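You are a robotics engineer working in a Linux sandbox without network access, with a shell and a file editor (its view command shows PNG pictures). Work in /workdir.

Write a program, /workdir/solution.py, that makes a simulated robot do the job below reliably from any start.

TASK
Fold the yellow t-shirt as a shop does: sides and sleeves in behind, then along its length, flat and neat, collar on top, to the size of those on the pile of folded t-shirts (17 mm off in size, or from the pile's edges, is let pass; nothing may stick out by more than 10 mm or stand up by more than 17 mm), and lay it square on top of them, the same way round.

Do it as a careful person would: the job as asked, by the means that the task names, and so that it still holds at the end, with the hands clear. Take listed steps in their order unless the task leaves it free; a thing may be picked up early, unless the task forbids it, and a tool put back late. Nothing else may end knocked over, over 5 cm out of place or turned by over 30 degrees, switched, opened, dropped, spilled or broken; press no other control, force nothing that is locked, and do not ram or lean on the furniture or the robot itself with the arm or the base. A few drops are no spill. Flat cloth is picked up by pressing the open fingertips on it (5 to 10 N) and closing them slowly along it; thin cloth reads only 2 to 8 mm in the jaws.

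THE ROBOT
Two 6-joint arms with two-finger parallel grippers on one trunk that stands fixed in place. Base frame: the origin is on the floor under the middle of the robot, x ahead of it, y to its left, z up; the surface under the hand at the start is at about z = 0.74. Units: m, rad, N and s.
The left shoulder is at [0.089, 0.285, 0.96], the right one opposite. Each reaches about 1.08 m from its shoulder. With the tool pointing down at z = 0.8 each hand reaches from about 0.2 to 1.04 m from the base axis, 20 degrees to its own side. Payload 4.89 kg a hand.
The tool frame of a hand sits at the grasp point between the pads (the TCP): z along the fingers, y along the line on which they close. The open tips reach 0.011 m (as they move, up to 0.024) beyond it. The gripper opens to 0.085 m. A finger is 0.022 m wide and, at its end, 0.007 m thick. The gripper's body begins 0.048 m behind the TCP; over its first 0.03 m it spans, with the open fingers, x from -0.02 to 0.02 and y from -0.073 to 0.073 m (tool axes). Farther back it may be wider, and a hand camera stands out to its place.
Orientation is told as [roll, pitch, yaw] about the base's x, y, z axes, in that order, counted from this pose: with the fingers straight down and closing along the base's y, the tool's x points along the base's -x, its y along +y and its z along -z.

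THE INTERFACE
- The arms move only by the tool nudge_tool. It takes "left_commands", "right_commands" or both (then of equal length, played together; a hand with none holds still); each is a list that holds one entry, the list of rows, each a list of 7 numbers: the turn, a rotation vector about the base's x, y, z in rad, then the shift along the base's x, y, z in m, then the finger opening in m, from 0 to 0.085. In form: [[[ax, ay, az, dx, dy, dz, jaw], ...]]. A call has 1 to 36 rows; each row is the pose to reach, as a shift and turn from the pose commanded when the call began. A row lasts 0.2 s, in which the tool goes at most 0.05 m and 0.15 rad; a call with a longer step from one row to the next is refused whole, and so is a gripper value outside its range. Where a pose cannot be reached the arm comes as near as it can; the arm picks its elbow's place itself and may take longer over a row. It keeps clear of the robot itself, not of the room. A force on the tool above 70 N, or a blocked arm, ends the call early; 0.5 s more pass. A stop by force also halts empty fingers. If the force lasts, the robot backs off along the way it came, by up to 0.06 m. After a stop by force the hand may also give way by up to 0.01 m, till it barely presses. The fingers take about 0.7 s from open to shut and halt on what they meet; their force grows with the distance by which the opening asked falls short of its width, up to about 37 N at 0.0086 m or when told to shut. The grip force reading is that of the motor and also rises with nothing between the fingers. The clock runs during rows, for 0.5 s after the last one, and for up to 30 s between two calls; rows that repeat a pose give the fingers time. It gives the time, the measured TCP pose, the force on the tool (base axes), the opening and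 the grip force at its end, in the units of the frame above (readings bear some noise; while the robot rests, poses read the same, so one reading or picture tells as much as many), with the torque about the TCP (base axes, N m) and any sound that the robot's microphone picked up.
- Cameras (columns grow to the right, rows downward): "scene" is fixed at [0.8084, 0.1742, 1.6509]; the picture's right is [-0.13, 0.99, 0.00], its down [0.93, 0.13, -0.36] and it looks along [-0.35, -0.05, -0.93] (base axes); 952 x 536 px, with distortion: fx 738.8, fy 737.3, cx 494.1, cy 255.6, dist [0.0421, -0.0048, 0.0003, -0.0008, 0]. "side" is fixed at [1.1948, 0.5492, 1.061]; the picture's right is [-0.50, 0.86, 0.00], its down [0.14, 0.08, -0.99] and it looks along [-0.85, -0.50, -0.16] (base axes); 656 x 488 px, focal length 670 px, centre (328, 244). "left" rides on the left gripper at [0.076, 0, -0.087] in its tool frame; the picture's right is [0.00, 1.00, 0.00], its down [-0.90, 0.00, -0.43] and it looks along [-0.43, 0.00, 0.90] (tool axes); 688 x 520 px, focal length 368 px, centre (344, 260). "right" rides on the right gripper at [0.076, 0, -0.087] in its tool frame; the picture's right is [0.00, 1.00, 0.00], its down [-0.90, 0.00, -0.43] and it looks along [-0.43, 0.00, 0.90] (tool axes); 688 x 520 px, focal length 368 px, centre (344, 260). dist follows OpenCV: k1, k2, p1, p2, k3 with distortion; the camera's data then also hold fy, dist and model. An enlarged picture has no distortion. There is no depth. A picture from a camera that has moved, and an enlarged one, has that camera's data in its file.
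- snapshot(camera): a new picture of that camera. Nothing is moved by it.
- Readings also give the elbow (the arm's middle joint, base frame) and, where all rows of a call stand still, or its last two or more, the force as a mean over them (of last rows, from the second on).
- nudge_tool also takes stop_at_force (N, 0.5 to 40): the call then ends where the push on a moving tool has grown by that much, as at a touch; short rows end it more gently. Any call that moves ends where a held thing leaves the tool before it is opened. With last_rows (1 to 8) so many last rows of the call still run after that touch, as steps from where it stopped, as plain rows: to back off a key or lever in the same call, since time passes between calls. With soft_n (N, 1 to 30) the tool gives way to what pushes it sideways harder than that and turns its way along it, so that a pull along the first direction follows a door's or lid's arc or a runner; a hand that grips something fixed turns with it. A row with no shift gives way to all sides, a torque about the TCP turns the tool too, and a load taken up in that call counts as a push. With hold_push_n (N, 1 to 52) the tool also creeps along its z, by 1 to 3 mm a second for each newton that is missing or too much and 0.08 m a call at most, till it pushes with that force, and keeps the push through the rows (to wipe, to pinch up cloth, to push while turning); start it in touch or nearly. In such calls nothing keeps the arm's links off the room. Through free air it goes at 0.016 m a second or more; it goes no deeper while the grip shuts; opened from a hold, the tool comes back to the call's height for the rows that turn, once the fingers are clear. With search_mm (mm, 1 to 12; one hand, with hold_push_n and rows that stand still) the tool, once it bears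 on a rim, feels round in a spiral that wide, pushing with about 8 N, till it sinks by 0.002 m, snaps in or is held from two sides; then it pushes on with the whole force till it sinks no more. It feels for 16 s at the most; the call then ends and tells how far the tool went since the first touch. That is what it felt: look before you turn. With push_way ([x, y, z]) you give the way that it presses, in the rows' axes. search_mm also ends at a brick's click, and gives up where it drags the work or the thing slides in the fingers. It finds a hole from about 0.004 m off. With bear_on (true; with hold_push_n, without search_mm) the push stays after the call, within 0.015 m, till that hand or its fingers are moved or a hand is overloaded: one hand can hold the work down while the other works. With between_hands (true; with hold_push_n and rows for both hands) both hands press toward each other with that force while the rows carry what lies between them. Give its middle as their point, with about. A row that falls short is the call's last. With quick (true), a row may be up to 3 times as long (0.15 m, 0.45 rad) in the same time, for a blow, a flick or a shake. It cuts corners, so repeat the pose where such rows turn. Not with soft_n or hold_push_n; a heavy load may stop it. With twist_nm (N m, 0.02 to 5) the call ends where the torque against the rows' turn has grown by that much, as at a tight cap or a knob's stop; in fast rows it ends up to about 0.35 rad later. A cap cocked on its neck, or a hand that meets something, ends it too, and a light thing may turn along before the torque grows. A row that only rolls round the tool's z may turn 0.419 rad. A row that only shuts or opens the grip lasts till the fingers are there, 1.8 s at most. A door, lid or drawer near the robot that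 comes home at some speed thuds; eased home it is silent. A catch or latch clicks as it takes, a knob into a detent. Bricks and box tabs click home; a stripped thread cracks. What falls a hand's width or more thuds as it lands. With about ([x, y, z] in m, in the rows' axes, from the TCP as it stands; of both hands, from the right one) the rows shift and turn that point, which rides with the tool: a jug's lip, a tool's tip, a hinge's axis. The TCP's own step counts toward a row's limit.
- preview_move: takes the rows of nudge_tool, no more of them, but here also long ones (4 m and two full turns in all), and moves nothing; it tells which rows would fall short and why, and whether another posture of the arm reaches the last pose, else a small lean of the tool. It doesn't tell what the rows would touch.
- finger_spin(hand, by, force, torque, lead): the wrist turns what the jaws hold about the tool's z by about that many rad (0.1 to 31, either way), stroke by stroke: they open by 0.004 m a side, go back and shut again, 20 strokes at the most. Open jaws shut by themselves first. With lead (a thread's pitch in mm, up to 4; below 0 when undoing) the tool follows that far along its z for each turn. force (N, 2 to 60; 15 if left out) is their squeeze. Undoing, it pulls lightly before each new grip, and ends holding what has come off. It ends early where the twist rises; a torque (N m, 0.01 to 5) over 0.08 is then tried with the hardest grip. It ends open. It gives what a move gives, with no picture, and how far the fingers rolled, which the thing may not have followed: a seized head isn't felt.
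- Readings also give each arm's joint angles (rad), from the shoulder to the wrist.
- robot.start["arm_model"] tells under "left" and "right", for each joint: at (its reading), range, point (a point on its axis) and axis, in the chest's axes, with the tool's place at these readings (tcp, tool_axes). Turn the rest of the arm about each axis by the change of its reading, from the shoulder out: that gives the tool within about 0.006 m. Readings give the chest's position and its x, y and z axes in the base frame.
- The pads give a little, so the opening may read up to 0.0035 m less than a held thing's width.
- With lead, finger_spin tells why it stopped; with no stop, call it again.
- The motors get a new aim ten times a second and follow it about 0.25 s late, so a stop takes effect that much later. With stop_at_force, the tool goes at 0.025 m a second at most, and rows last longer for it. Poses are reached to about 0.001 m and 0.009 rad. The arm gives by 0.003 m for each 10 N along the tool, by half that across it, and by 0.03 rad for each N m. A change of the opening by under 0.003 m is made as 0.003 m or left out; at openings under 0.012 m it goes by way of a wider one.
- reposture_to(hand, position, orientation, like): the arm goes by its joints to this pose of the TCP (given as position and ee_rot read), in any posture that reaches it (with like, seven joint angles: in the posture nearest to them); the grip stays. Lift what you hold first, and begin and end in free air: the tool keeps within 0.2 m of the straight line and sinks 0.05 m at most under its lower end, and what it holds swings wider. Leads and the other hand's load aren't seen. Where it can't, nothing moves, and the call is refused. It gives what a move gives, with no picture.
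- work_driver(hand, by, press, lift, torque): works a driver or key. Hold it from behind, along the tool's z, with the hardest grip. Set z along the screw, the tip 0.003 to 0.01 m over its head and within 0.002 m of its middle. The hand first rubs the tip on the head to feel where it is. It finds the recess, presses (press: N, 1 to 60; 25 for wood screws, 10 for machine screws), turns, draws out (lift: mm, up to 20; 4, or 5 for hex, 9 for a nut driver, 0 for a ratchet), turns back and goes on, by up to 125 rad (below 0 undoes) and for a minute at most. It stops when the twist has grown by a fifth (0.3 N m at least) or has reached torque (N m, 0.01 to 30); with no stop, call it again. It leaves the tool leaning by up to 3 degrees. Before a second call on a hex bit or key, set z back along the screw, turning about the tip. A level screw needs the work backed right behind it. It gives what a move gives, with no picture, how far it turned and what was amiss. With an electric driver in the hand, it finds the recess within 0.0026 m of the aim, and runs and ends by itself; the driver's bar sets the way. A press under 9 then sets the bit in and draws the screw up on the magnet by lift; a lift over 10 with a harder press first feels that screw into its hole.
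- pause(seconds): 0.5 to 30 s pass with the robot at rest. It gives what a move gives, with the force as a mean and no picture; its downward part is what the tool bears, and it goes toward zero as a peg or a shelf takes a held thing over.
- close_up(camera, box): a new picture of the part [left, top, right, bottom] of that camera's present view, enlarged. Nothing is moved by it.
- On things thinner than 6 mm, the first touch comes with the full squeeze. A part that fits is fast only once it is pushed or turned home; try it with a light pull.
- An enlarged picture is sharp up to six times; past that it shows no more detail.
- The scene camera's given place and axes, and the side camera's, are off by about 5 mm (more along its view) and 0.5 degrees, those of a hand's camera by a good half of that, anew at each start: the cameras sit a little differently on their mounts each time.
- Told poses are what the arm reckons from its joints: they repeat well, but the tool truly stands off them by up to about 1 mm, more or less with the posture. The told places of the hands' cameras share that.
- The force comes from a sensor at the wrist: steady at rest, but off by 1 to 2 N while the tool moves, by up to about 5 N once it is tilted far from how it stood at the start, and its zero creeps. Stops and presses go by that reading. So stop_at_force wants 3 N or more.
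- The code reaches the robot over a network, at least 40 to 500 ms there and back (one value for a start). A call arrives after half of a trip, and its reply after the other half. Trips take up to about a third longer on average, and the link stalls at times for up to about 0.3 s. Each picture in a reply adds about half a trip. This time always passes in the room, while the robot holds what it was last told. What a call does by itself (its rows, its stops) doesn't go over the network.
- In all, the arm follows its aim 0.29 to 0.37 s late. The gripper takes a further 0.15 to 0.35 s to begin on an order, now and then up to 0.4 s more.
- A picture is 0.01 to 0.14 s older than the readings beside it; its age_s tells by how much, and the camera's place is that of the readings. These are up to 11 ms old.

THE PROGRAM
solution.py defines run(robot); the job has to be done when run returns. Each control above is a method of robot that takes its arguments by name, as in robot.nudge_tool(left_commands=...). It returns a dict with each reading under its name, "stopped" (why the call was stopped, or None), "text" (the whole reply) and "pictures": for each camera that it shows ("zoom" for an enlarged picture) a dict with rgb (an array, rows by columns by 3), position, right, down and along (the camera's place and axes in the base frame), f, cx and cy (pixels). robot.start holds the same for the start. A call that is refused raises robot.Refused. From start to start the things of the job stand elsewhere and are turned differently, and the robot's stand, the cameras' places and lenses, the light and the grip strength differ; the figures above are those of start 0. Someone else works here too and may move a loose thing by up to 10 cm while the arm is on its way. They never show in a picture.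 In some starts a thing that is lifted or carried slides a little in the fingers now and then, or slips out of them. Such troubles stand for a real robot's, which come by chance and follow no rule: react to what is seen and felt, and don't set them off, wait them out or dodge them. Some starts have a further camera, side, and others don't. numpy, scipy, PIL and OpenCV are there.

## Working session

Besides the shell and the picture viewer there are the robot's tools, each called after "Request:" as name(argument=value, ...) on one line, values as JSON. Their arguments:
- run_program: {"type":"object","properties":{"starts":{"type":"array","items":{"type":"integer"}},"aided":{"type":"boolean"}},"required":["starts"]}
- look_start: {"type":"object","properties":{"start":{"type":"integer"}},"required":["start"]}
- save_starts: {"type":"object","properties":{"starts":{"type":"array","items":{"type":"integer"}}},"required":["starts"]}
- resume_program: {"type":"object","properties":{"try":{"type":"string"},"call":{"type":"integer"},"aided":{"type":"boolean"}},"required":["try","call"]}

Start 0 reads:
clock: 0.0
left_position: [0.622, 0.4032, 1.05]
left_ee_rot: [0.0, 0.0, 0.0]
left_force: [0.0, 0.0, 0.0]
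left_ft_torque: [0.0, 0.0, 0.0]
left_gripper_width: 0.0853
left_finger_force: 0.1
left_joint angles: [-0.211, 0.152, 0.0, 1.644, 1.796, 1.571, -0.211]
left_elbow: [0.1248, 0.4271, 1.3799]
right_position: [0.5459, -0.1284, 1.0736]
right_ee_rot: [0.0, 0.0, 0.0]
right_force: [0.0, 0.0, 0.0]
right_ft_torque: [0.0, 0.0, 0.0]
right_gripper_width: 0.0853
right_finger_force: 0.1
right_joint angles: [0.302, 0.152, 0.0, 1.585, 1.737, 1.571, 0.302]
right_elbow: [0.1188, -0.3939, 1.3799]
chest position: [-0.0001, 0.0001, 0.9599]
chest axes: [[1.0, -0.0002, 0.0], [0.0002, 1.0, 0.0], [0.0, 0.0, 1.0]]
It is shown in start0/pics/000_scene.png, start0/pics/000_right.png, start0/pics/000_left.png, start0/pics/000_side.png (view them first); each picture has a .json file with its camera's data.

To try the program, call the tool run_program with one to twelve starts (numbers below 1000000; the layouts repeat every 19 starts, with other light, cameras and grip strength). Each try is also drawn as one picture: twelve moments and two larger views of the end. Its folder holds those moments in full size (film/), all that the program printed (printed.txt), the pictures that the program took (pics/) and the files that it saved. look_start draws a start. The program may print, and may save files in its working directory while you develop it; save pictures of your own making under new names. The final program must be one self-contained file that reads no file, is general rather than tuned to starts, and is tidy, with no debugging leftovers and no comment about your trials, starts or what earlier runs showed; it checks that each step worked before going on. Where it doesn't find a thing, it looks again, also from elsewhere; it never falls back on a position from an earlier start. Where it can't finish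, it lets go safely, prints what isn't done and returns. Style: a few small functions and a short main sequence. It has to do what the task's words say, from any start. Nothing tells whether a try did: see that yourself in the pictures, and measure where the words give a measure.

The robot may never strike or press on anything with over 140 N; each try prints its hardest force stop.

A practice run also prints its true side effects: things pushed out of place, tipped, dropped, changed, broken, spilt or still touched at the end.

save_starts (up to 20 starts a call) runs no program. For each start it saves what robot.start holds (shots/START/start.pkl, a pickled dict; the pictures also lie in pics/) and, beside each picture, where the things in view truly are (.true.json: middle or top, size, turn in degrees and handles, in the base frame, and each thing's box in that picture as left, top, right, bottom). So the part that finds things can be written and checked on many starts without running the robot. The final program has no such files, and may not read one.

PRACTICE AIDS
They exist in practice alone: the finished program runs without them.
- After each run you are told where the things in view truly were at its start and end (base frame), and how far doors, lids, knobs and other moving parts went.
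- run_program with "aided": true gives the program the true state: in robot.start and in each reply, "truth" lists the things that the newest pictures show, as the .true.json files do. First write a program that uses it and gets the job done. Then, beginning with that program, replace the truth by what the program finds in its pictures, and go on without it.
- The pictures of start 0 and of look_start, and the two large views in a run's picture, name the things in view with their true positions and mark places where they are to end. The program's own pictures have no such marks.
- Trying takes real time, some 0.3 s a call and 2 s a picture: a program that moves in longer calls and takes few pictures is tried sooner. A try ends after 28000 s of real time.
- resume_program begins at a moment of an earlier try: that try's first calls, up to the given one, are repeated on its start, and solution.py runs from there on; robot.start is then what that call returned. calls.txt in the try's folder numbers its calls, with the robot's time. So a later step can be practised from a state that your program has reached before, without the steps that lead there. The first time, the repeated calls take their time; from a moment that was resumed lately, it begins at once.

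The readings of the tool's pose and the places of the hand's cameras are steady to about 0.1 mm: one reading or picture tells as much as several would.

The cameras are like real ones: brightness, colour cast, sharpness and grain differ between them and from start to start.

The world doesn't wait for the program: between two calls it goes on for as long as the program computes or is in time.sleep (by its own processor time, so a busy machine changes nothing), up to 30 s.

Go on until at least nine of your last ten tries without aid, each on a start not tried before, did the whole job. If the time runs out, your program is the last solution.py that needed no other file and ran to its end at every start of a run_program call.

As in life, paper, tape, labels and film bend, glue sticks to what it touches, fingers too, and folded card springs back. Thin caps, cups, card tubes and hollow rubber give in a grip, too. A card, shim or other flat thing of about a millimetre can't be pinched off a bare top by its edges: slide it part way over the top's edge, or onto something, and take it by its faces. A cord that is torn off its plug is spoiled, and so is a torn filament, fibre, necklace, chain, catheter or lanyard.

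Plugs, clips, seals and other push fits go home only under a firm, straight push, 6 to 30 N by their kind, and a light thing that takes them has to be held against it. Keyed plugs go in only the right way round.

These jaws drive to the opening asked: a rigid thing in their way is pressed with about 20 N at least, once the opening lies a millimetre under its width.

```bash
cd /workdir; ls -laR . | head -50; cat start0/pics/*.json; nproc; free -g; python3 -c "import sys, numpy, scipy, cv2; print(sys.version, numpy.__version__, scipy.__version__, cv2.__version__)"
```

```text
.:
total 16
drwxr-xr-x  4 agent agent 4096 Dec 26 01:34 .
drwxr-xr-x 22 root  root  4096 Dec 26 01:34 ..
drwxr-xr-x  2 agent agent 4096 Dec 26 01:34 pics
drwxr-xr-x  3 agent agent 4096 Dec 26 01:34 start0

./pics:
total 8
drwxr-xr-x 2 agent agent 4096 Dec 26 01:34 .
drwxr-xr-x 4 agent agent 4096 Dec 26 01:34 ..

./start0:
total 12
drwxr-xr-x 3 agent agent 4096 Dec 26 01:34 .
drwxr-xr-x 4 agent agent 4096 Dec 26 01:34 ..
drwxr-xr-x 2 agent agent 4096 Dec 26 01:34 pics

./start0/pics:
total 2004
drwxr-xr-x 2 agent agent   4096 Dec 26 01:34 .
drwxr-xr-x 3 agent agent   4096 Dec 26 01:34 ..
-rw-r--r-- 1 agent agent    191 Jan  1  1970 000_left.json
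-rw-r--r-- 1 agent agent 482015 Jan  1  1970 000_left.png
-rw-r--r-- 1 agent agent    196 Jan  1  1970 000_right.json
-rw-r--r-- 1 agent agent 451407 Jan  1  1970 000_right.png
-rw-r--r-- 1 agent agent    275 Jan  1  1970 000_scene.json
-rw-r--r-- 1 agent agent 637283 Jan  1  1970 000_scene.png
-rw-r--r-- 1 agent agent    196 Jan  1  1970 000_side.json
-rw-r--r-- 1 agent agent 449355 Jan  1  1970 000_side.png
{"position": [0.5461, 0.4033, 1.137], "right": [-0.0009, 1.0, -0.0005], "down": [0.9029, 0.0009, 0.43], "along": [0.43, -0.0001, -0.9029], "f": 367.5, "cx": 344.0, "cy": 260.0, "age_s": 0.03}{"position": [0.4691, -0.1283, 1.1605], "right": [-0.0004, 1.0, 0.0002], "down": [0.9024, 0.0002, 0.4309], "along": [0.4309, 0.0003, -0.9024], "f": 367.5, "cx": 344.0, "cy": 260.0, "age_s": 0.037}{"position": [0.8084, 0.1742, 1.6509], "right": [-0.1342, 0.991, 0.0], "down": [0.9253, 0.1253, -0.3578], "along": [-0.3546, -0.048, -0.9338], "f": 738.8, "cx": 494.1, "cy": 255.6, "fy": 737.3, "dist": [0.0421, -0.0048, 0.0003, -0.0008, 0], "model": "radial", "age_s": 0.043}{"position": [1.1948, 0.5492, 1.061], "right": [-0.5048, 0.8632, 0.0], "down": [0.1409, 0.0824, -0.9866], "along": [-0.8517, -0.498, -0.1633], "f": 670.4, "cx": 328.0, "cy": 244.0, "age_s": 0.033}2
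               total        used        free      shared  buff/cache   available
Mem:               3           0           3           0           0           3
Swap:              0           0           0
3.13.15 (main, Aug  5 2026, 12:25:43) [GCC 15.3.0] 2.3.5 1.16.1 4.12.0
```

View /workdir/start0/pics/000_scene.png

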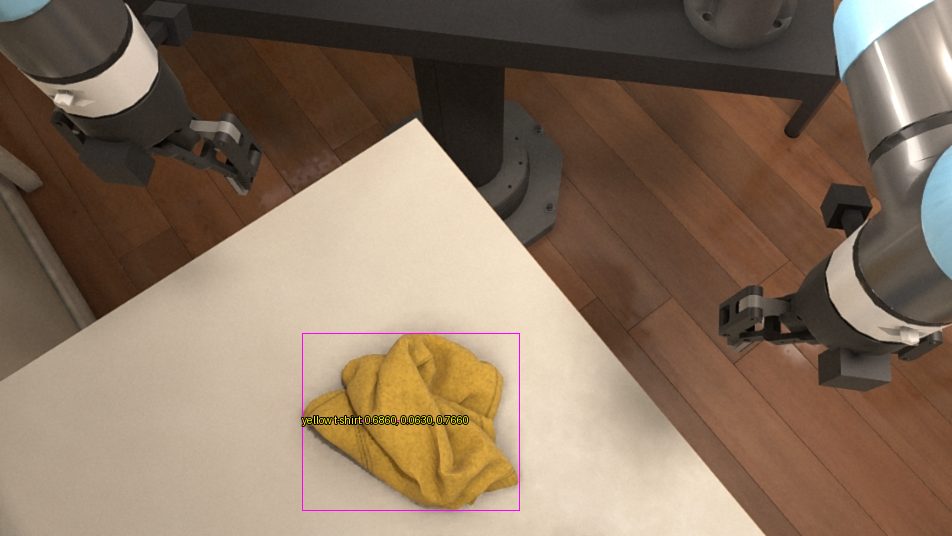

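View /workdir/start0/pics/000_right.png

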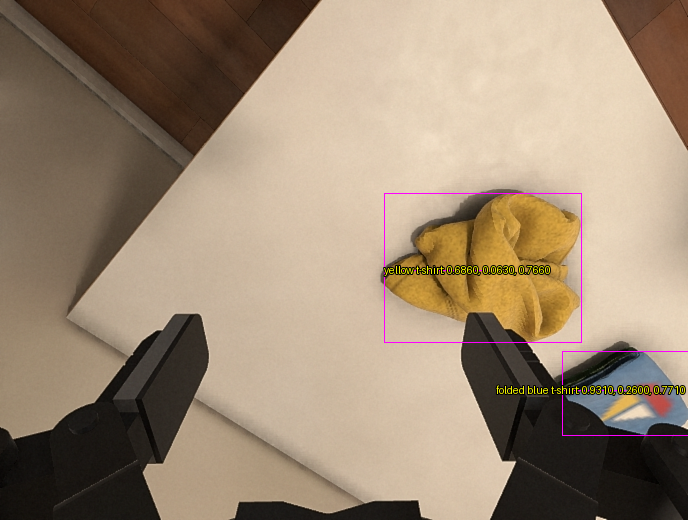

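View /workdir/start0/pics/000_left.png

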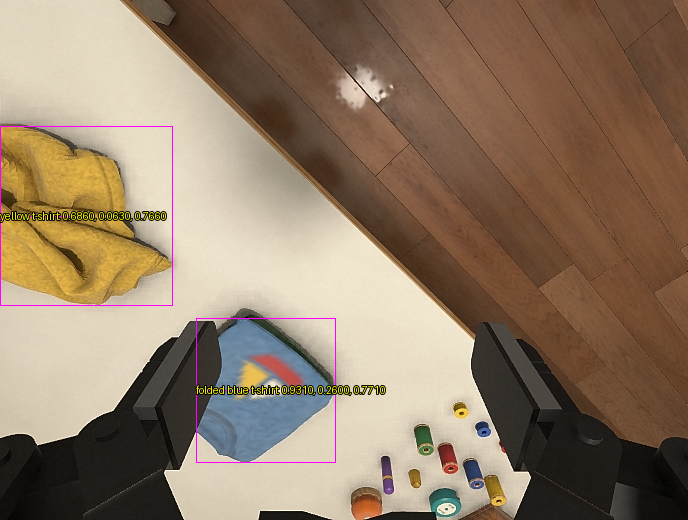

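View /workdir/start0/pics/000_side.png

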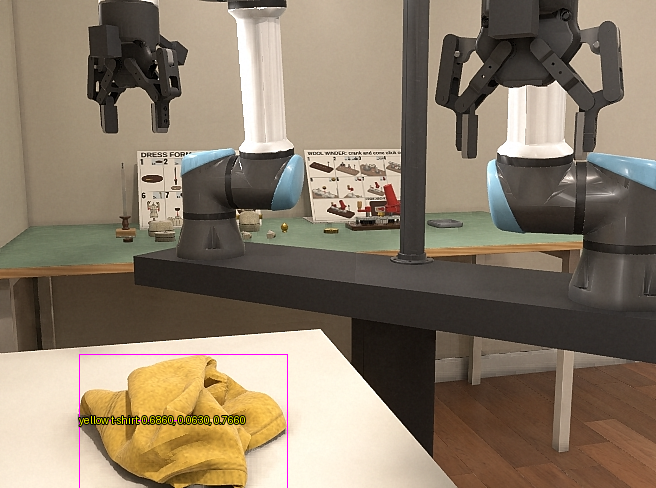

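Request:
save_starts(starts=[0,1,2,3,4,5,6,7,8,9,10,11,12,13,14,15,16,17,18])

```text
shots/0: start.pkl, pics/000_scene.true.json, pics/000_right.true.json, pics/000_left.true.json, pics/000_side.true.json
shots/1: start.pkl, pics/000_scene.true.json, pics/000_right.true.json, pics/000_left.true.json, pics/000_side.true.json
shots/2: start.pkl, pics/000_scene.true.json, pics/000_right.true.json, pics/000_left.true.json, pics/000_side.true.json
shots/3: start.pkl, pics/000_scene.true.json, pics/000_right.true.json, pics/000_left.true.json, pics/000_side.true.json
shots/4: start.pkl, pics/000_scene.true.json, pics/000_right.true.json, pics/000_left.true.json, pics/000_side.true.json
shots/5: start.pkl, pics/000_scene.true.json, pics/000_right.true.json, pics/000_left.true.json, pics/000_side.true.json
shots/6: start.pkl, pics/000_scene.true.json, pics/000_right.true.json, pics/000_left.true.json, pics/000_side.true.json
shots/7: start.pkl, pics/000_scene.true.json, pics/000_right.true.json, pics/000_left.true.json, pics/000_side.true.json
shots/8: start.pkl, pics/000_scene.true.json, pics/000_right.true.json, pics/000_left.true.json, pics/000_side.true.json
shots/9: start.pkl, pics/000_scene.true.json, pics/000_right.true.json, pics/000_left.true.json, pics/000_side.true.json
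shots/10: start.pkl, pics/000_scene.true.json, pics/000_right.true.json, pics/000_left.true.json, pics/000_side.true.json
shots/11: start.pkl, pics/000_scene.true.json, pics/000_right.true.json, pics/000_left.true.json, pics/000_side.true.json
shots/12: start.pkl, pics/000_scene.true.json, pics/000_right.true.json, pics/000_left.true.json, pics/000_side.true.json
shots/13: start.pkl, pics/000_scene.true.json, pics/000_right.true.json, pics/000_left.true.json, pics/000_side.true.json
shots/14: start.pkl, pics/000_scene.true.json, pics/000_right.true.json, pics/000_left.true.json, pics/000_side.true.json
shots/15: start.pkl, pics/000_scene.true.json, pics/000_right.true.json, pics/000_left.true.json, pics/000_side.true.json
shots/16: start.pkl, pics/000_scene.true.json, pics/000_right.true.json, pics/000_left.true.json, pics/000_side.true.json
shots/17: start.pkl, pics/000_scene.true.json, pics/000_right.true.json, pics/000_left.true.json, pics/000_side.true.json
shots/18: start.pkl, pics/000_scene.true.json, pics/000_right.true.json, pics/000_left.true.json, pics/000_side.true.json
```

```bash
cd /workdir; ls shots/0 shots/0/pics; for f in shots/0/pics/*.true.json; do echo $f; cat $f; echo; done; python3 -c "
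import pickle
s=pickle.load(open('shots/0/start.pkl','rb'))
for k,v in s.items():
    if k=='pictures':
        for c,p in v.items(): print(c,{a:(b if a!='rgb' else b.shape) for a,b in p.items()})
    else: print(k,repr(v))
"; pip list 2>/dev/null; which gcc g++ cc clang
```

```text
shots/0:
pics
start.pkl

shots/0/pics:
000_left.json
000_left.png
000_left.true.json
000_right.json
000_right.png
000_right.true.json
000_scene.json
000_scene.png
000_scene.true.json
000_side.json
000_side.png
000_side.true.json
shots/0/pics/000_left.true.json
{"time_s": 0.0, "things": [{"name": "yellow t-shirt", "centre": [0.686, 0.063, 0.766], "corners": [[0.622, 0.161, 0.745], [0.588, 0.041, 0.771], [0.706, -0.071, 0.747], [0.782, 0.126, 0.748]], "top_z": 0.813, "own_corners": [[0.696, 0.046, 0.741], [0.706, 0.113, 0.741], [0.712, 0.154, 0.745], [0.691, -0.036, 0.741]], "lies_open": 0.24, "neck": [0.759, 0.152, 0.741], "box": [0, 126, 172, 305]}, {"name": "folded blue t-shirt", "centre": [0.931, 0.26, 0.771], "size": [0.189, 0.229, 0.021], "yaw": -137.0, "tilt": 0, "foot_top_z": [0.761, 0.782], "box": [196, 318, 335, 462]}]}
shots/0/pics/000_right.true.json
{"time_s": 0.0, "things": [{"name": "yellow t-shirt", "centre": [0.686, 0.063, 0.766], "corners": [[0.622, 0.161, 0.745], [0.588, 0.041, 0.771], [0.706, -0.071, 0.747], [0.782, 0.126, 0.748]], "top_z": 0.813, "own_corners": [[0.696, 0.046, 0.741], [0.706, 0.113, 0.741], [0.712, 0.154, 0.745], [0.691, -0.036, 0.741]], "lies_open": 0.24, "neck": [0.759, 0.152, 0.741], "box": [384, 193, 581, 342]}, {"name": "folded blue t-shirt", "centre": [0.931, 0.26, 0.771], "size": [0.189, 0.229, 0.021], "yaw": -137.0, "tilt": 0, "foot_top_z": [0.761, 0.782], "box": [562, 351, 688, 435]}]}
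shots/0/pics/000_scene.true.json
{"time_s": 0.0, "things": [{"name": "yellow t-shirt", "centre": [0.686, 0.063, 0.766], "corners": [[0.622, 0.161, 0.745], [0.588, 0.041, 0.771], [0.706, -0.071, 0.747], [0.782, 0.126, 0.748]], "top_z": 0.813, "own_corners": [[0.696, 0.046, 0.741], [0.706, 0.113, 0.741], [0.712, 0.154, 0.745], [0.691, -0.036, 0.741]], "lies_open": 0.24, "neck": [0.759, 0.152, 0.741], "box": [302, 333, 519, 510]}, {"name": "folded blue t-shirt", "centre": [0.931, 0.26, 0.771], "size": [0.189, 0.229, 0.021], "yaw": -137.0, "tilt": 0, "foot_top_z": [0.761, 0.782]}]}
shots/0/pics/000_side.true.json
{"time_s": 0.0, "things": [{"name": "yellow t-shirt", "centre": [0.686, 0.063, 0.766], "corners": [[0.622, 0.161, 0.745], [0.588, 0.041, 0.771], [0.706, -0.071, 0.747], [0.782, 0.126, 0.748]], "top_z": 0.813, "own_corners": [[0.696, 0.046, 0.741], [0.706, 0.113, 0.741], [0.712, 0.154, 0.745], [0.691, -0.036, 0.741]], "lies_open": 0.24, "neck": [0.759, 0.152, 0.741], "box": [79, 354, 287, 488]}, {"name": "folded blue t-shirt", "centre": [0.931, 0.26, 0.771], "size": [0.189, 0.229, 0.021], "yaw": -137.0, "tilt": 0, "foot_top_z": [0.761, 0.782]}]}
stopped None
text 'clock: 0.0\nleft_position: [0.622, 0.4032, 1.05]\nleft_ee_rot: [0.0, 0.0, 0.0]\nleft_force: [0.0, 0.0, 0.0]\nleft_ft_torque: [0.0, 0.0, 0.0]\nleft_gripper_width: 0.0853\nleft_finger_force: 0.1\nleft_joint angles: [-0.211, 0.152, 0.0, 1.644, 1.796, 1.571, -0.211]\nleft_elbow: [0.1248, 0.4271, 1.3799]\nright_position: [0.5459, -0.1284, 1.0736]\nright_ee_rot: [0.0, 0.0, 0.0]\nright_force: [0.0, 0.0, 0.0]\nright_ft_torque: [0.0, 0.0, 0.0]\nright_gripper_width: 0.0853\nright_finger_force: 0.1\nright_joint angles: [0.302, 0.152, 0.0, 1.585, 1.737, 1.571, 0.302]\nright_elbow: [0.1188, -0.3939, 1.3799]\nchest position: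 [-0.0001, 0.0001, 0.9599]\nchest axes: [[1.0, -0.0002, 0.0], [0.0002, 1.0, 0.0], [0.0, 0.0, 1.0]]'
clock 0.0
left_position [0.622, 0.4032, 1.05]
left_ee_rot [0.0, 0.0, 0.0]
left_force [0.0, 0.0, 0.0]
left_ft_torque [0.0, 0.0, 0.0]
left_gripper_width 0.0853
left_finger_force 0.1
left_joint angles [-0.211, 0.152, 0.0, 1.644, 1.796, 1.571, -0.211]
left_elbow [0.1248, 0.4271, 1.3799]
right_position [0.5459, -0.1284, 1.0736]
right_ee_rot [0.0, 0.0, 0.0]
right_force [0.0, 0.0, 0.0]
right_ft_torque [0.0, 0.0, 0.0]
right_gripper_width 0.0853
right_finger_force 0.1
right_joint angles [0.302, 0.152, 0.0, 1.585, 1.737, 1.571, 0.302]
right_elbow [0.1188, -0.3939, 1.3799]
chest position [-0.0001, 0.0001, 0.9599]
chest axes [[1.0, -0.0002, 0.0], [0.0002, 1.0, 0.0], [0.0, 0.0, 1.0]]
scene {'position': array([0.8084, 0.1742, 1.6509]), 'right': array([-0.1342,  0.991 ,  0.    ]), 'down': array([ 0.9253,  0.1253, -0.3578]), 'along': array([-0.3546, -0.048 , -0.9338]), 'f': 738.8, 'cx': 494.1, 'cy': 255.6, 'fy': 737.3, 'dist': array([ 0.0421, -0.0048,  0.0003, -0.0008,  0.    ]), 'model': 'radial', 'age_s': 0.043, 'rgb': (536, 952, 3)}
right {'position': array([ 0.4691, -0.1283,  1.1605]), 'right': array([-4.e-04,  1.e+00,  2.e-04]), 'down': array([9.024e-01, 2.000e-04, 4.309e-01]), 'along': array([ 4.309e-01,  3.000e-04, -9.024e-01]), 'f': 367.5, 'cx': 344.0, 'cy': 260.0, 'age_s': 0.037, 'rgb': (520, 688, 3)}
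left {'position': array([0.5461, 0.4033, 1.137 ]), 'right': array([-9.e-04,  1.e+00, -5.e-04]), 'down': array([9.029e-01, 9.000e-04, 4.300e-01]), 'along': array([ 4.300e-01, -1.000e-04, -9.029e-01]), 'f': 367.5, 'cx': 344.0, 'cy': 260.0, 'age_s': 0.03, 'rgb': (520, 688, 3)}
side {'position': array([1.1948, 0.5492, 1.061 ]), 'right': array([-0.5048,  0.8632,  0.    ]), 'down': array([ 0.1409,  0.0824, -0.9866]), 'along': array([-0.8517, -0.498 , -0.1633]), 'f': 670.4, 'cx': 328.0, 'cy': 244.0, 'age_s': 0.033, 'rgb': (488, 656, 3)}
arm_model {'left': {'at': [-0.21118, 0.15219, 0.0, 1.64497, 1.79612, 1.57045, -0.21118], 'range': [[-2.96706, 2.96706], [-1.65806, 1.95477], [0.0, 0.0], [0.03491, 2.86234], [-1.15192, 4.76475], [-2.96706, 2.96706], [-3.05433, 3.05433]], 'point': [[0.06, 0.42, 0.0], [0.0889, 0.2851, 0.0], [0.0889, 0.2851, 0.0], [0.1245, 0.4267, 0.4201], [0.498, 0.5067, 0.3321], [0.5246, 0.3825, 0.3321], [0.6223, 0.4035, 0.232]], 'axis': [[0.0, 0.0, -1.0], [-0.2096, 0.9778, 0.0], [0.0, 0.0, 0.0], [-0.2096, 0.9778, 0.0], [0.2096, -0.9778, 0.0], [0.9778, 0.2096, -0.001], [0.0009, 0.0006, 1.0]], 'slides': [False, False, False, False, False, False, False], 'tcp': [0.6222, 0.4034, 0.09], 'tool_axes': [[-1.0, 0.0, 0.0009], [0.0, 1.0, -0.0006], [-0.0009, -0.0006, -1.0]]}, 'right': {'at': [0.30194, 0.15097, 0.0, 1.58493, 1.73625, 1.57062, 0.30229], 'range': [[-2.96706, 2.96706], [-1.65806, 1.95477], [0.0, 0.0], [0.03491, 2.86234], [-1.15192, 4.76475], [-2.96706, 2.96706], [-3.05433, 3.05433]], 'point': [[0.06, -0.42, 0.0], [0.019, -0.2882, 0.0], [0.019, -0.2882, 0.0], [0.119, -0.3943, 0.4202], [0.4881, -0.2793, 0.3557], [0.4504, -0.158, 0.3557], [0.5459, -0.1283, 0.2558]], 'axis': [[0.0, 0.0, 1.0], [-0.2974, 0.9547, 0.0], [0.0, 0.0, 0.0], [-0.2974, 0.9547, 0.0], [0.2974,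 -0.9547, 0.0], [-0.9547, -0.2974, -0.0004], [0.0003, 0.0004, -1.0]], 'slides': [False, False, False, False, False, False, False], 'tcp': [0.5459, -0.1282, 0.1137], 'tool_axes': [[-1.0, 0.0002, -0.0003], [0.0002, 1.0, 0.0004], [0.0003, 0.0004, -1.0]]}}which: no gcc in (/usr/local/sbin:/usr/local/bin:/usr/sbin:/usr/bin:/sbin:/bin)
which: no g++ in (/usr/local/sbin:/usr/local/bin:/usr/sbin:/usr/bin:/sbin:/bin)
which: no cc in (/usr/local/sbin:/usr/local/bin:/usr/sbin:/usr/bin:/sbin:/bin)
which: no clang in (/usr/local/sbin:/usr/local/bin:/usr/sbin:/usr/bin:/sbin:/bin)
```

```bash
cd /workdir; mkdir -p tools viz; python3 - <<'E'
import pickle,json,glob,numpy as np,cv2
for i in range(19):
    s=pickle.load(open(f'shots/{i}/start.pkl','rb'))
    th={}
    for f in glob.glob(f'shots/{i}/pics/*.true.json'):
        for t in json.load(open(f))['things']: th[t['name']]=t
    print(i,list(s['pictures']),s['left_position'],s['right_position'],s['pictures']['scene']['position'],s['pictures']['scene']['along'],s['chest position'])
    for n,t in th.items():
        print('   ',n,{k:v for k,v in t.items() if k not in('name','box','corners')})
for g in range(0,19,4):
    rows=[]
    for i in range(g,min(g+4,19)):
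        s=pickle.load(open(f'shots/{i}/start.pkl','rb'))
        ims=[]
        for c in ('scene','right','left'):
            im=s['pictures'][c]['rgb'][:,:,::-1]
            im=cv2.resize(im,(int(im.shape[1]*360/im.shape[0]),360),interpolation=cv2.INTER_AREA)
            ims.append(im)
        r=np.hstack(ims); r=cv2.resize(r,(1600,360)); cv2.putText(r,str(i),(10,30),0,1,(0,0,255),2)
        rows.append(r)
    cv2.imwrite(f'viz/starts_{g}.jpg',np.vstack(rows))
E
ls /usr/local/lib/python3.13/site-packages
```

```text
0 ['scene', 'right', 'left', 'side'] [0.622, 0.4032, 1.05] [0.5459, -0.1284, 1.0736] [0.8084 0.1742 1.6509] [-0.3546 -0.048  -0.9338] [-0.0001, 0.0001, 0.9599]
    yellow t-shirt {'centre': [0.686, 0.063, 0.766], 'top_z': 0.813, 'own_corners': [[0.696, 0.046, 0.741], [0.706, 0.113, 0.741], [0.712, 0.154, 0.745], [0.691, -0.036, 0.741]], 'lies_open': 0.24, 'neck': [0.759, 0.152, 0.741]}
    folded blue t-shirt {'centre': [0.931, 0.26, 0.771], 'size': [0.189, 0.229, 0.021], 'yaw': -137.0, 'tilt': 0, 'foot_top_z': [0.761, 0.782]}
1 ['scene', 'right', 'left', 'side'] [0.6208, 0.3202, 1.0733] [0.5749, -0.2113, 1.0125] [0.8052 0.0867 1.6546] [-0.2921 -0.0212 -0.9562] [-0.0002, -0.0001, 0.9599]
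    yellow t-shirt {'centre': [0.739, 0.079, 0.766], 'top_z': 0.813, 'own_corners': [[0.742, 0.06, 0.741], [0.776, 0.118, 0.741], [0.797, 0.155, 0.745], [0.707, -0.015, 0.741]], 'lies_open': 0.24, 'neck': [0.839, 0.135, 0.741]}
    folded blue t-shirt {'centre': [0.946, 0.327, 0.771], 'size': [0.189, 0.229, 0.021], 'yaw': -128.0, 'tilt': 0, 'foot_top_z': [0.761, 0.782]}
2 ['scene', 'right', 'left', 'side'] [0.5305, 0.3652, 1.0974] [0.6358, -0.1759, 1.0062] [ 0.7696 -0.0067  1.6734] [-0.2894  0.2292 -0.9294] [0.0001, 0.0001, 0.96]
    yellow t-shirt {'centre': [0.706, 0.119, 0.766], 'top_z': 0.813, 'own_corners': [[0.712, 0.101, 0.741], [0.737, 0.163, 0.741], [0.753, 0.202, 0.745], [0.687, 0.022, 0.741]], 'lies_open': 0.24, 'neck': [0.798, 0.189, 0.741]}
3 ['scene', 'right', 'left', 'side'] [0.5287, 0.2827, 1.0362] [0.5677, -0.2273, 1.0731] [ 0.2998 -0.04    1.6288] [ 0.4597  0.1008 -0.8823] [-0.0001, -0.0001, 0.9599]
    yellow t-shirt {'centre': [0.713, 0.102, 0.766], 'top_z': 0.813, 'own_corners': [[0.718, 0.084, 0.741], [0.744, 0.146, 0.741], [0.759, 0.185, 0.745], [0.694, 0.005, 0.741]], 'lies_open': 0.24, 'neck': [0.804, 0.171, 0.741]}
4 ['scene', 'right', 'left', 'side'] [0.5605, 0.2824, 1.0581] [0.631, -0.2574, 1.0652] [0.3522 0.14   1.6337] [ 0.3773 -0.1642 -0.9114] [0.0001, 0.0001, 0.9599]
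    yellow t-shirt {'centre': [0.712, -0.006, 0.766], 'top_z': 0.813, 'own_corners': [[0.713, -0.025, 0.741], [0.751, 0.03, 0.741], [0.775, 0.065, 0.745], [0.673, -0.097, 0.741]], 'lies_open': 0.24, 'neck': [0.816, 0.043, 0.741]}
5 ['scene', 'right', 'left', 'side'] [0.5568, -0.0619, 1.0512] [0.352, -0.4849, 1.0399] [ 0.2678 -0.0957  1.622 ] [ 0.44   -0.1918 -0.8773] [0.0, 0.0001, 0.9601]
    yellow t-shirt {'centre': [0.642, -0.463, 0.766], 'top_z': 0.813, 'own_corners': [[0.634, -0.479, 0.741], [0.695, -0.452, 0.741], [0.733, -0.434, 0.745], [0.562, -0.521, 0.741]], 'lies_open': 0.24, 'neck': [0.757, -0.474, 0.741]}
6 ['scene', 'right', 'left', 'side'] [0.5554, 0.0766, 1.0218] [0.4968, -0.3445, 1.0607] [ 0.408  -0.0707  1.6219] [ 0.1144 -0.1695 -0.9789] [0.0001, 0.0001, 0.9601]
    yellow t-shirt {'centre': [0.577, -0.101, 0.766], 'top_z': 0.813, 'own_corners': [[0.577, -0.12, 0.741], [0.62, -0.069, 0.741], [0.646, -0.036, 0.745], [0.531, -0.189, 0.741]], 'lies_open': 0.24, 'neck': [0.685, -0.062, 0.741]}
7 ['scene', 'right', 'left', 'side'] [0.5584, 0.0494, 1.0534] [0.4947, -0.4953, 1.0612] [ 0.3248 -0.2512  1.6701] [ 0.2635  0.1494 -0.953 ] [-0.0001, -0.0, 0.96]
    yellow t-shirt {'centre': [0.575, -0.216, 0.766], 'top_z': 0.813, 'own_corners': [[0.563, -0.231, 0.741], [0.629, -0.218, 0.741], [0.67, -0.21, 0.745], [0.484, -0.254, 0.741]], 'lies_open': 0.24, 'neck': [0.684, -0.255, 0.741]}
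8 ['scene', 'right', 'left', 'side'] [0.5596, -0.0402, 1.051] [0.4146, -0.5326, 1.0972] [ 0.7565 -0.3728  1.664 ] [-0.3404 -0.0488 -0.939 ] [0.0001, -0.0001, 0.9599]
    yellow t-shirt {'centre': [0.655, -0.515, 0.766], 'top_z': 0.813, 'own_corners': [[0.657, -0.534, 0.741], [0.695, -0.479, 0.741], [0.719, -0.444, 0.745], [0.616, -0.606, 0.741]], 'lies_open': 0.24, 'neck': [0.76, -0.467, 0.741]}
9 ['scene', 'right', 'left', 'side'] [0.5546, -0.0797, 1.0648] [0.3662, -0.4937, 1.0462] [ 0.3276 -0.1631  1.6644] [ 0.3516 -0.1439 -0.925 ] [0.0001, -0.0001, 0.96]
    yellow t-shirt {'centre': [0.603, -0.528, 0.766], 'top_z': 0.813, 'own_corners': [[0.591, -0.543, 0.741], [0.657, -0.53, 0.741], [0.698, -0.522, 0.745], [0.512, -0.566, 0.741]], 'lies_open': 0.24, 'neck': [0.712, -0.567, 0.741]}
10 ['scene', 'right', 'left', 'side'] [0.5012, 0.3507, 1.0094] [0.539, -0.1515, 1.0493] [0.3523 0.047  1.6398] [ 0.3071 -0.078  -0.9485] [-0.0001, -0.0001, 0.9599]
    yellow t-shirt {'centre': [0.639, 0.127, 0.766], 'top_z': 0.813, 'own_corners': [[0.65, 0.111, 0.741], [0.654, 0.178, 0.741], [0.656, 0.22, 0.745], [0.653, 0.029, 0.741]], 'lies_open': 0.24, 'neck': [0.703, 0.222, 0.741]}
11 ['scene', 'right', 'left', 'side'] [0.6336, 0.3595, 0.9965] [0.6788, -0.2532, 1.0051] [0.8539 0.0821 1.6733] [-0.2509  0.0878 -0.964 ] [0.0001, -0.0001, 0.9599]
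    yellow t-shirt {'centre': [0.743, -0.036, 0.766], 'top_z': 0.813, 'own_corners': [[0.752, -0.053, 0.741], [0.766, 0.013, 0.741], [0.774, 0.054, 0.745], [0.742, -0.135, 0.741]], 'lies_open': 0.24, 'neck': [0.821, 0.049, 0.741]}
    folded blue t-shirt {'centre': [0.923, 0.245, 0.771], 'size': [0.189, 0.229, 0.021], 'yaw': -149.0, 'tilt': 0, 'foot_top_z': [0.761, 0.782]}
    folded green t-shirt {'centre': [0.93, 0.238, 0.75], 'size': [0.189, 0.229, 0.021], 'yaw': -152.0, 'tilt': 0, 'foot_top_z': [0.738, 0.762]}
12 ['scene', 'right', 'left', 'side'] [0.5759, 0.2753, 1.0367] [0.6028, -0.1984, 1.0608] [0.3612 0.0883 1.6136] [ 0.4326 -0.0839 -0.8977] [-0.0001, -0.0001, 0.96]
    yellow t-shirt {'centre': [0.781, 0.021, 0.766], 'top_z': 0.813, 'own_corners': [[0.784, 0.002, 0.741], [0.815, 0.061, 0.741], [0.835, 0.099, 0.745], [0.753, -0.074, 0.741]], 'lies_open': 0.24, 'neck': [0.878, 0.081, 0.741]}
13 ['scene', 'right', 'left', 'side'] [0.6088, 0.2655, 1.0731] [0.5294, -0.1849, 1.0839] [ 0.3388 -0.092   1.6041] [ 0.4204  0.1992 -0.8852] [-0.0002, 0.0, 0.9599]
    yellow t-shirt {'centre': [0.694, 0.068, 0.766], 'top_z': 0.813, 'own_corners': [[0.696, 0.049, 0.741], [0.731, 0.107, 0.741], [0.752, 0.143, 0.745], [0.66, -0.025, 0.741]], 'lies_open': 0.24, 'neck': [0.795, 0.123, 0.741]}
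14 ['scene', 'right', 'left', 'side'] [0.5165, 0.4457, 1.0087] [0.557, -0.0638, 1.0749] [0.2565 0.2388 1.615 ] [ 0.4058 -0.0716 -0.9111] [-0.0001, -0.0, 0.9601]
    yellow t-shirt {'centre': [0.572, 0.233, 0.766], 'top_z': 0.813, 'own_corners': [[0.582, 0.217, 0.741], [0.589, 0.284, 0.741], [0.592, 0.326, 0.745], [0.582, 0.134, 0.741]], 'lies_open': 0.24, 'neck': [0.64, 0.326, 0.741]}
    folded blue t-shirt {'centre': [0.863, 0.312, 0.771], 'size': [0.189, 0.229, 0.021], 'yaw': -148.0, 'tilt': 0, 'foot_top_z': [0.761, 0.782]}
15 ['scene', 'right', 'left', 'side'] [0.5979, 0.4444, 1.0262] [0.5922, -0.1798, 1.0058] [0.5251 0.062  1.7035] [ 0.1121  0.1747 -0.9782] [0.0, 0.0001, 0.9602]
    yellow t-shirt {'centre': [0.617, 0.132, 0.766], 'top_z': 0.813, 'own_corners': [[0.622, 0.114, 0.741], [0.649, 0.176, 0.741], [0.665, 0.214, 0.745], [0.597, 0.035, 0.741]], 'lies_open': 0.24, 'neck': [0.71, 0.2, 0.741]}
    folded blue t-shirt {'centre': [0.882, 0.325, 0.771], 'size': [0.189, 0.229, 0.021], 'yaw': -151.0, 'tilt': 0, 'foot_top_z': [0.761, 0.782]}
    folded green t-shirt {'centre': [0.889, 0.318, 0.75], 'size': [0.189, 0.229, 0.021], 'yaw': -153.0, 'tilt': 0, 'foot_top_z': [0.738, 0.762]}
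16 ['scene', 'right', 'left', 'side'] [0.6196, 0.3165, 1.0577] [0.7217, -0.3125, 0.9968] [0.8486 0.0625 1.704 ] [-0.2892 -0.0707 -0.9546] [0.0, -0.0, 0.9599]
    yellow t-shirt {'centre': [0.718, 0.028, 0.766], 'top_z': 0.813, 'own_corners': [[0.719, 0.009, 0.741], [0.758, 0.063, 0.741], [0.782, 0.098, 0.745], [0.677, -0.062, 0.741]], 'lies_open': 0.24, 'neck': [0.823, 0.074, 0.741]}
    folded blue t-shirt {'centre': [0.931, 0.263, 0.771], 'size': [0.189, 0.229, 0.021], 'yaw': -120.0, 'tilt': 0, 'foot_top_z': [0.761, 0.782]}
    folded green t-shirt {'centre': [0.946, 0.264, 0.75], 'size': [0.189, 0.229, 0.021], 'yaw': -122.0, 'tilt': 0, 'foot_top_z': [0.738, 0.762]}
17 ['scene', 'right', 'left', 'side'] [0.5926, 0.2619, 1.1031] [0.5675, -0.2122, 1.0519] [0.848  0.0261 1.624 ] [-0.3268  0.0119 -0.945 ] [-0.0, 0.0001, 0.96]
    yellow t-shirt {'centre': [0.706, 0.042, 0.766], 'top_z': 0.813, 'own_corners': [[0.715, 0.026, 0.741], [0.728, 0.091, 0.741], [0.736, 0.133, 0.745], [0.706, -0.057, 0.741]], 'lies_open': 0.24, 'neck': [0.783, 0.128, 0.741]}
18 ['scene', 'right', 'left', 'side'] [0.4681, -0.0721, 1.0506] [0.4145, -0.5361, 1.1001] [ 0.7308 -0.3141  1.6847] [-0.2484 -0.0034 -0.9687] [0.0001, 0.0, 0.96]
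```

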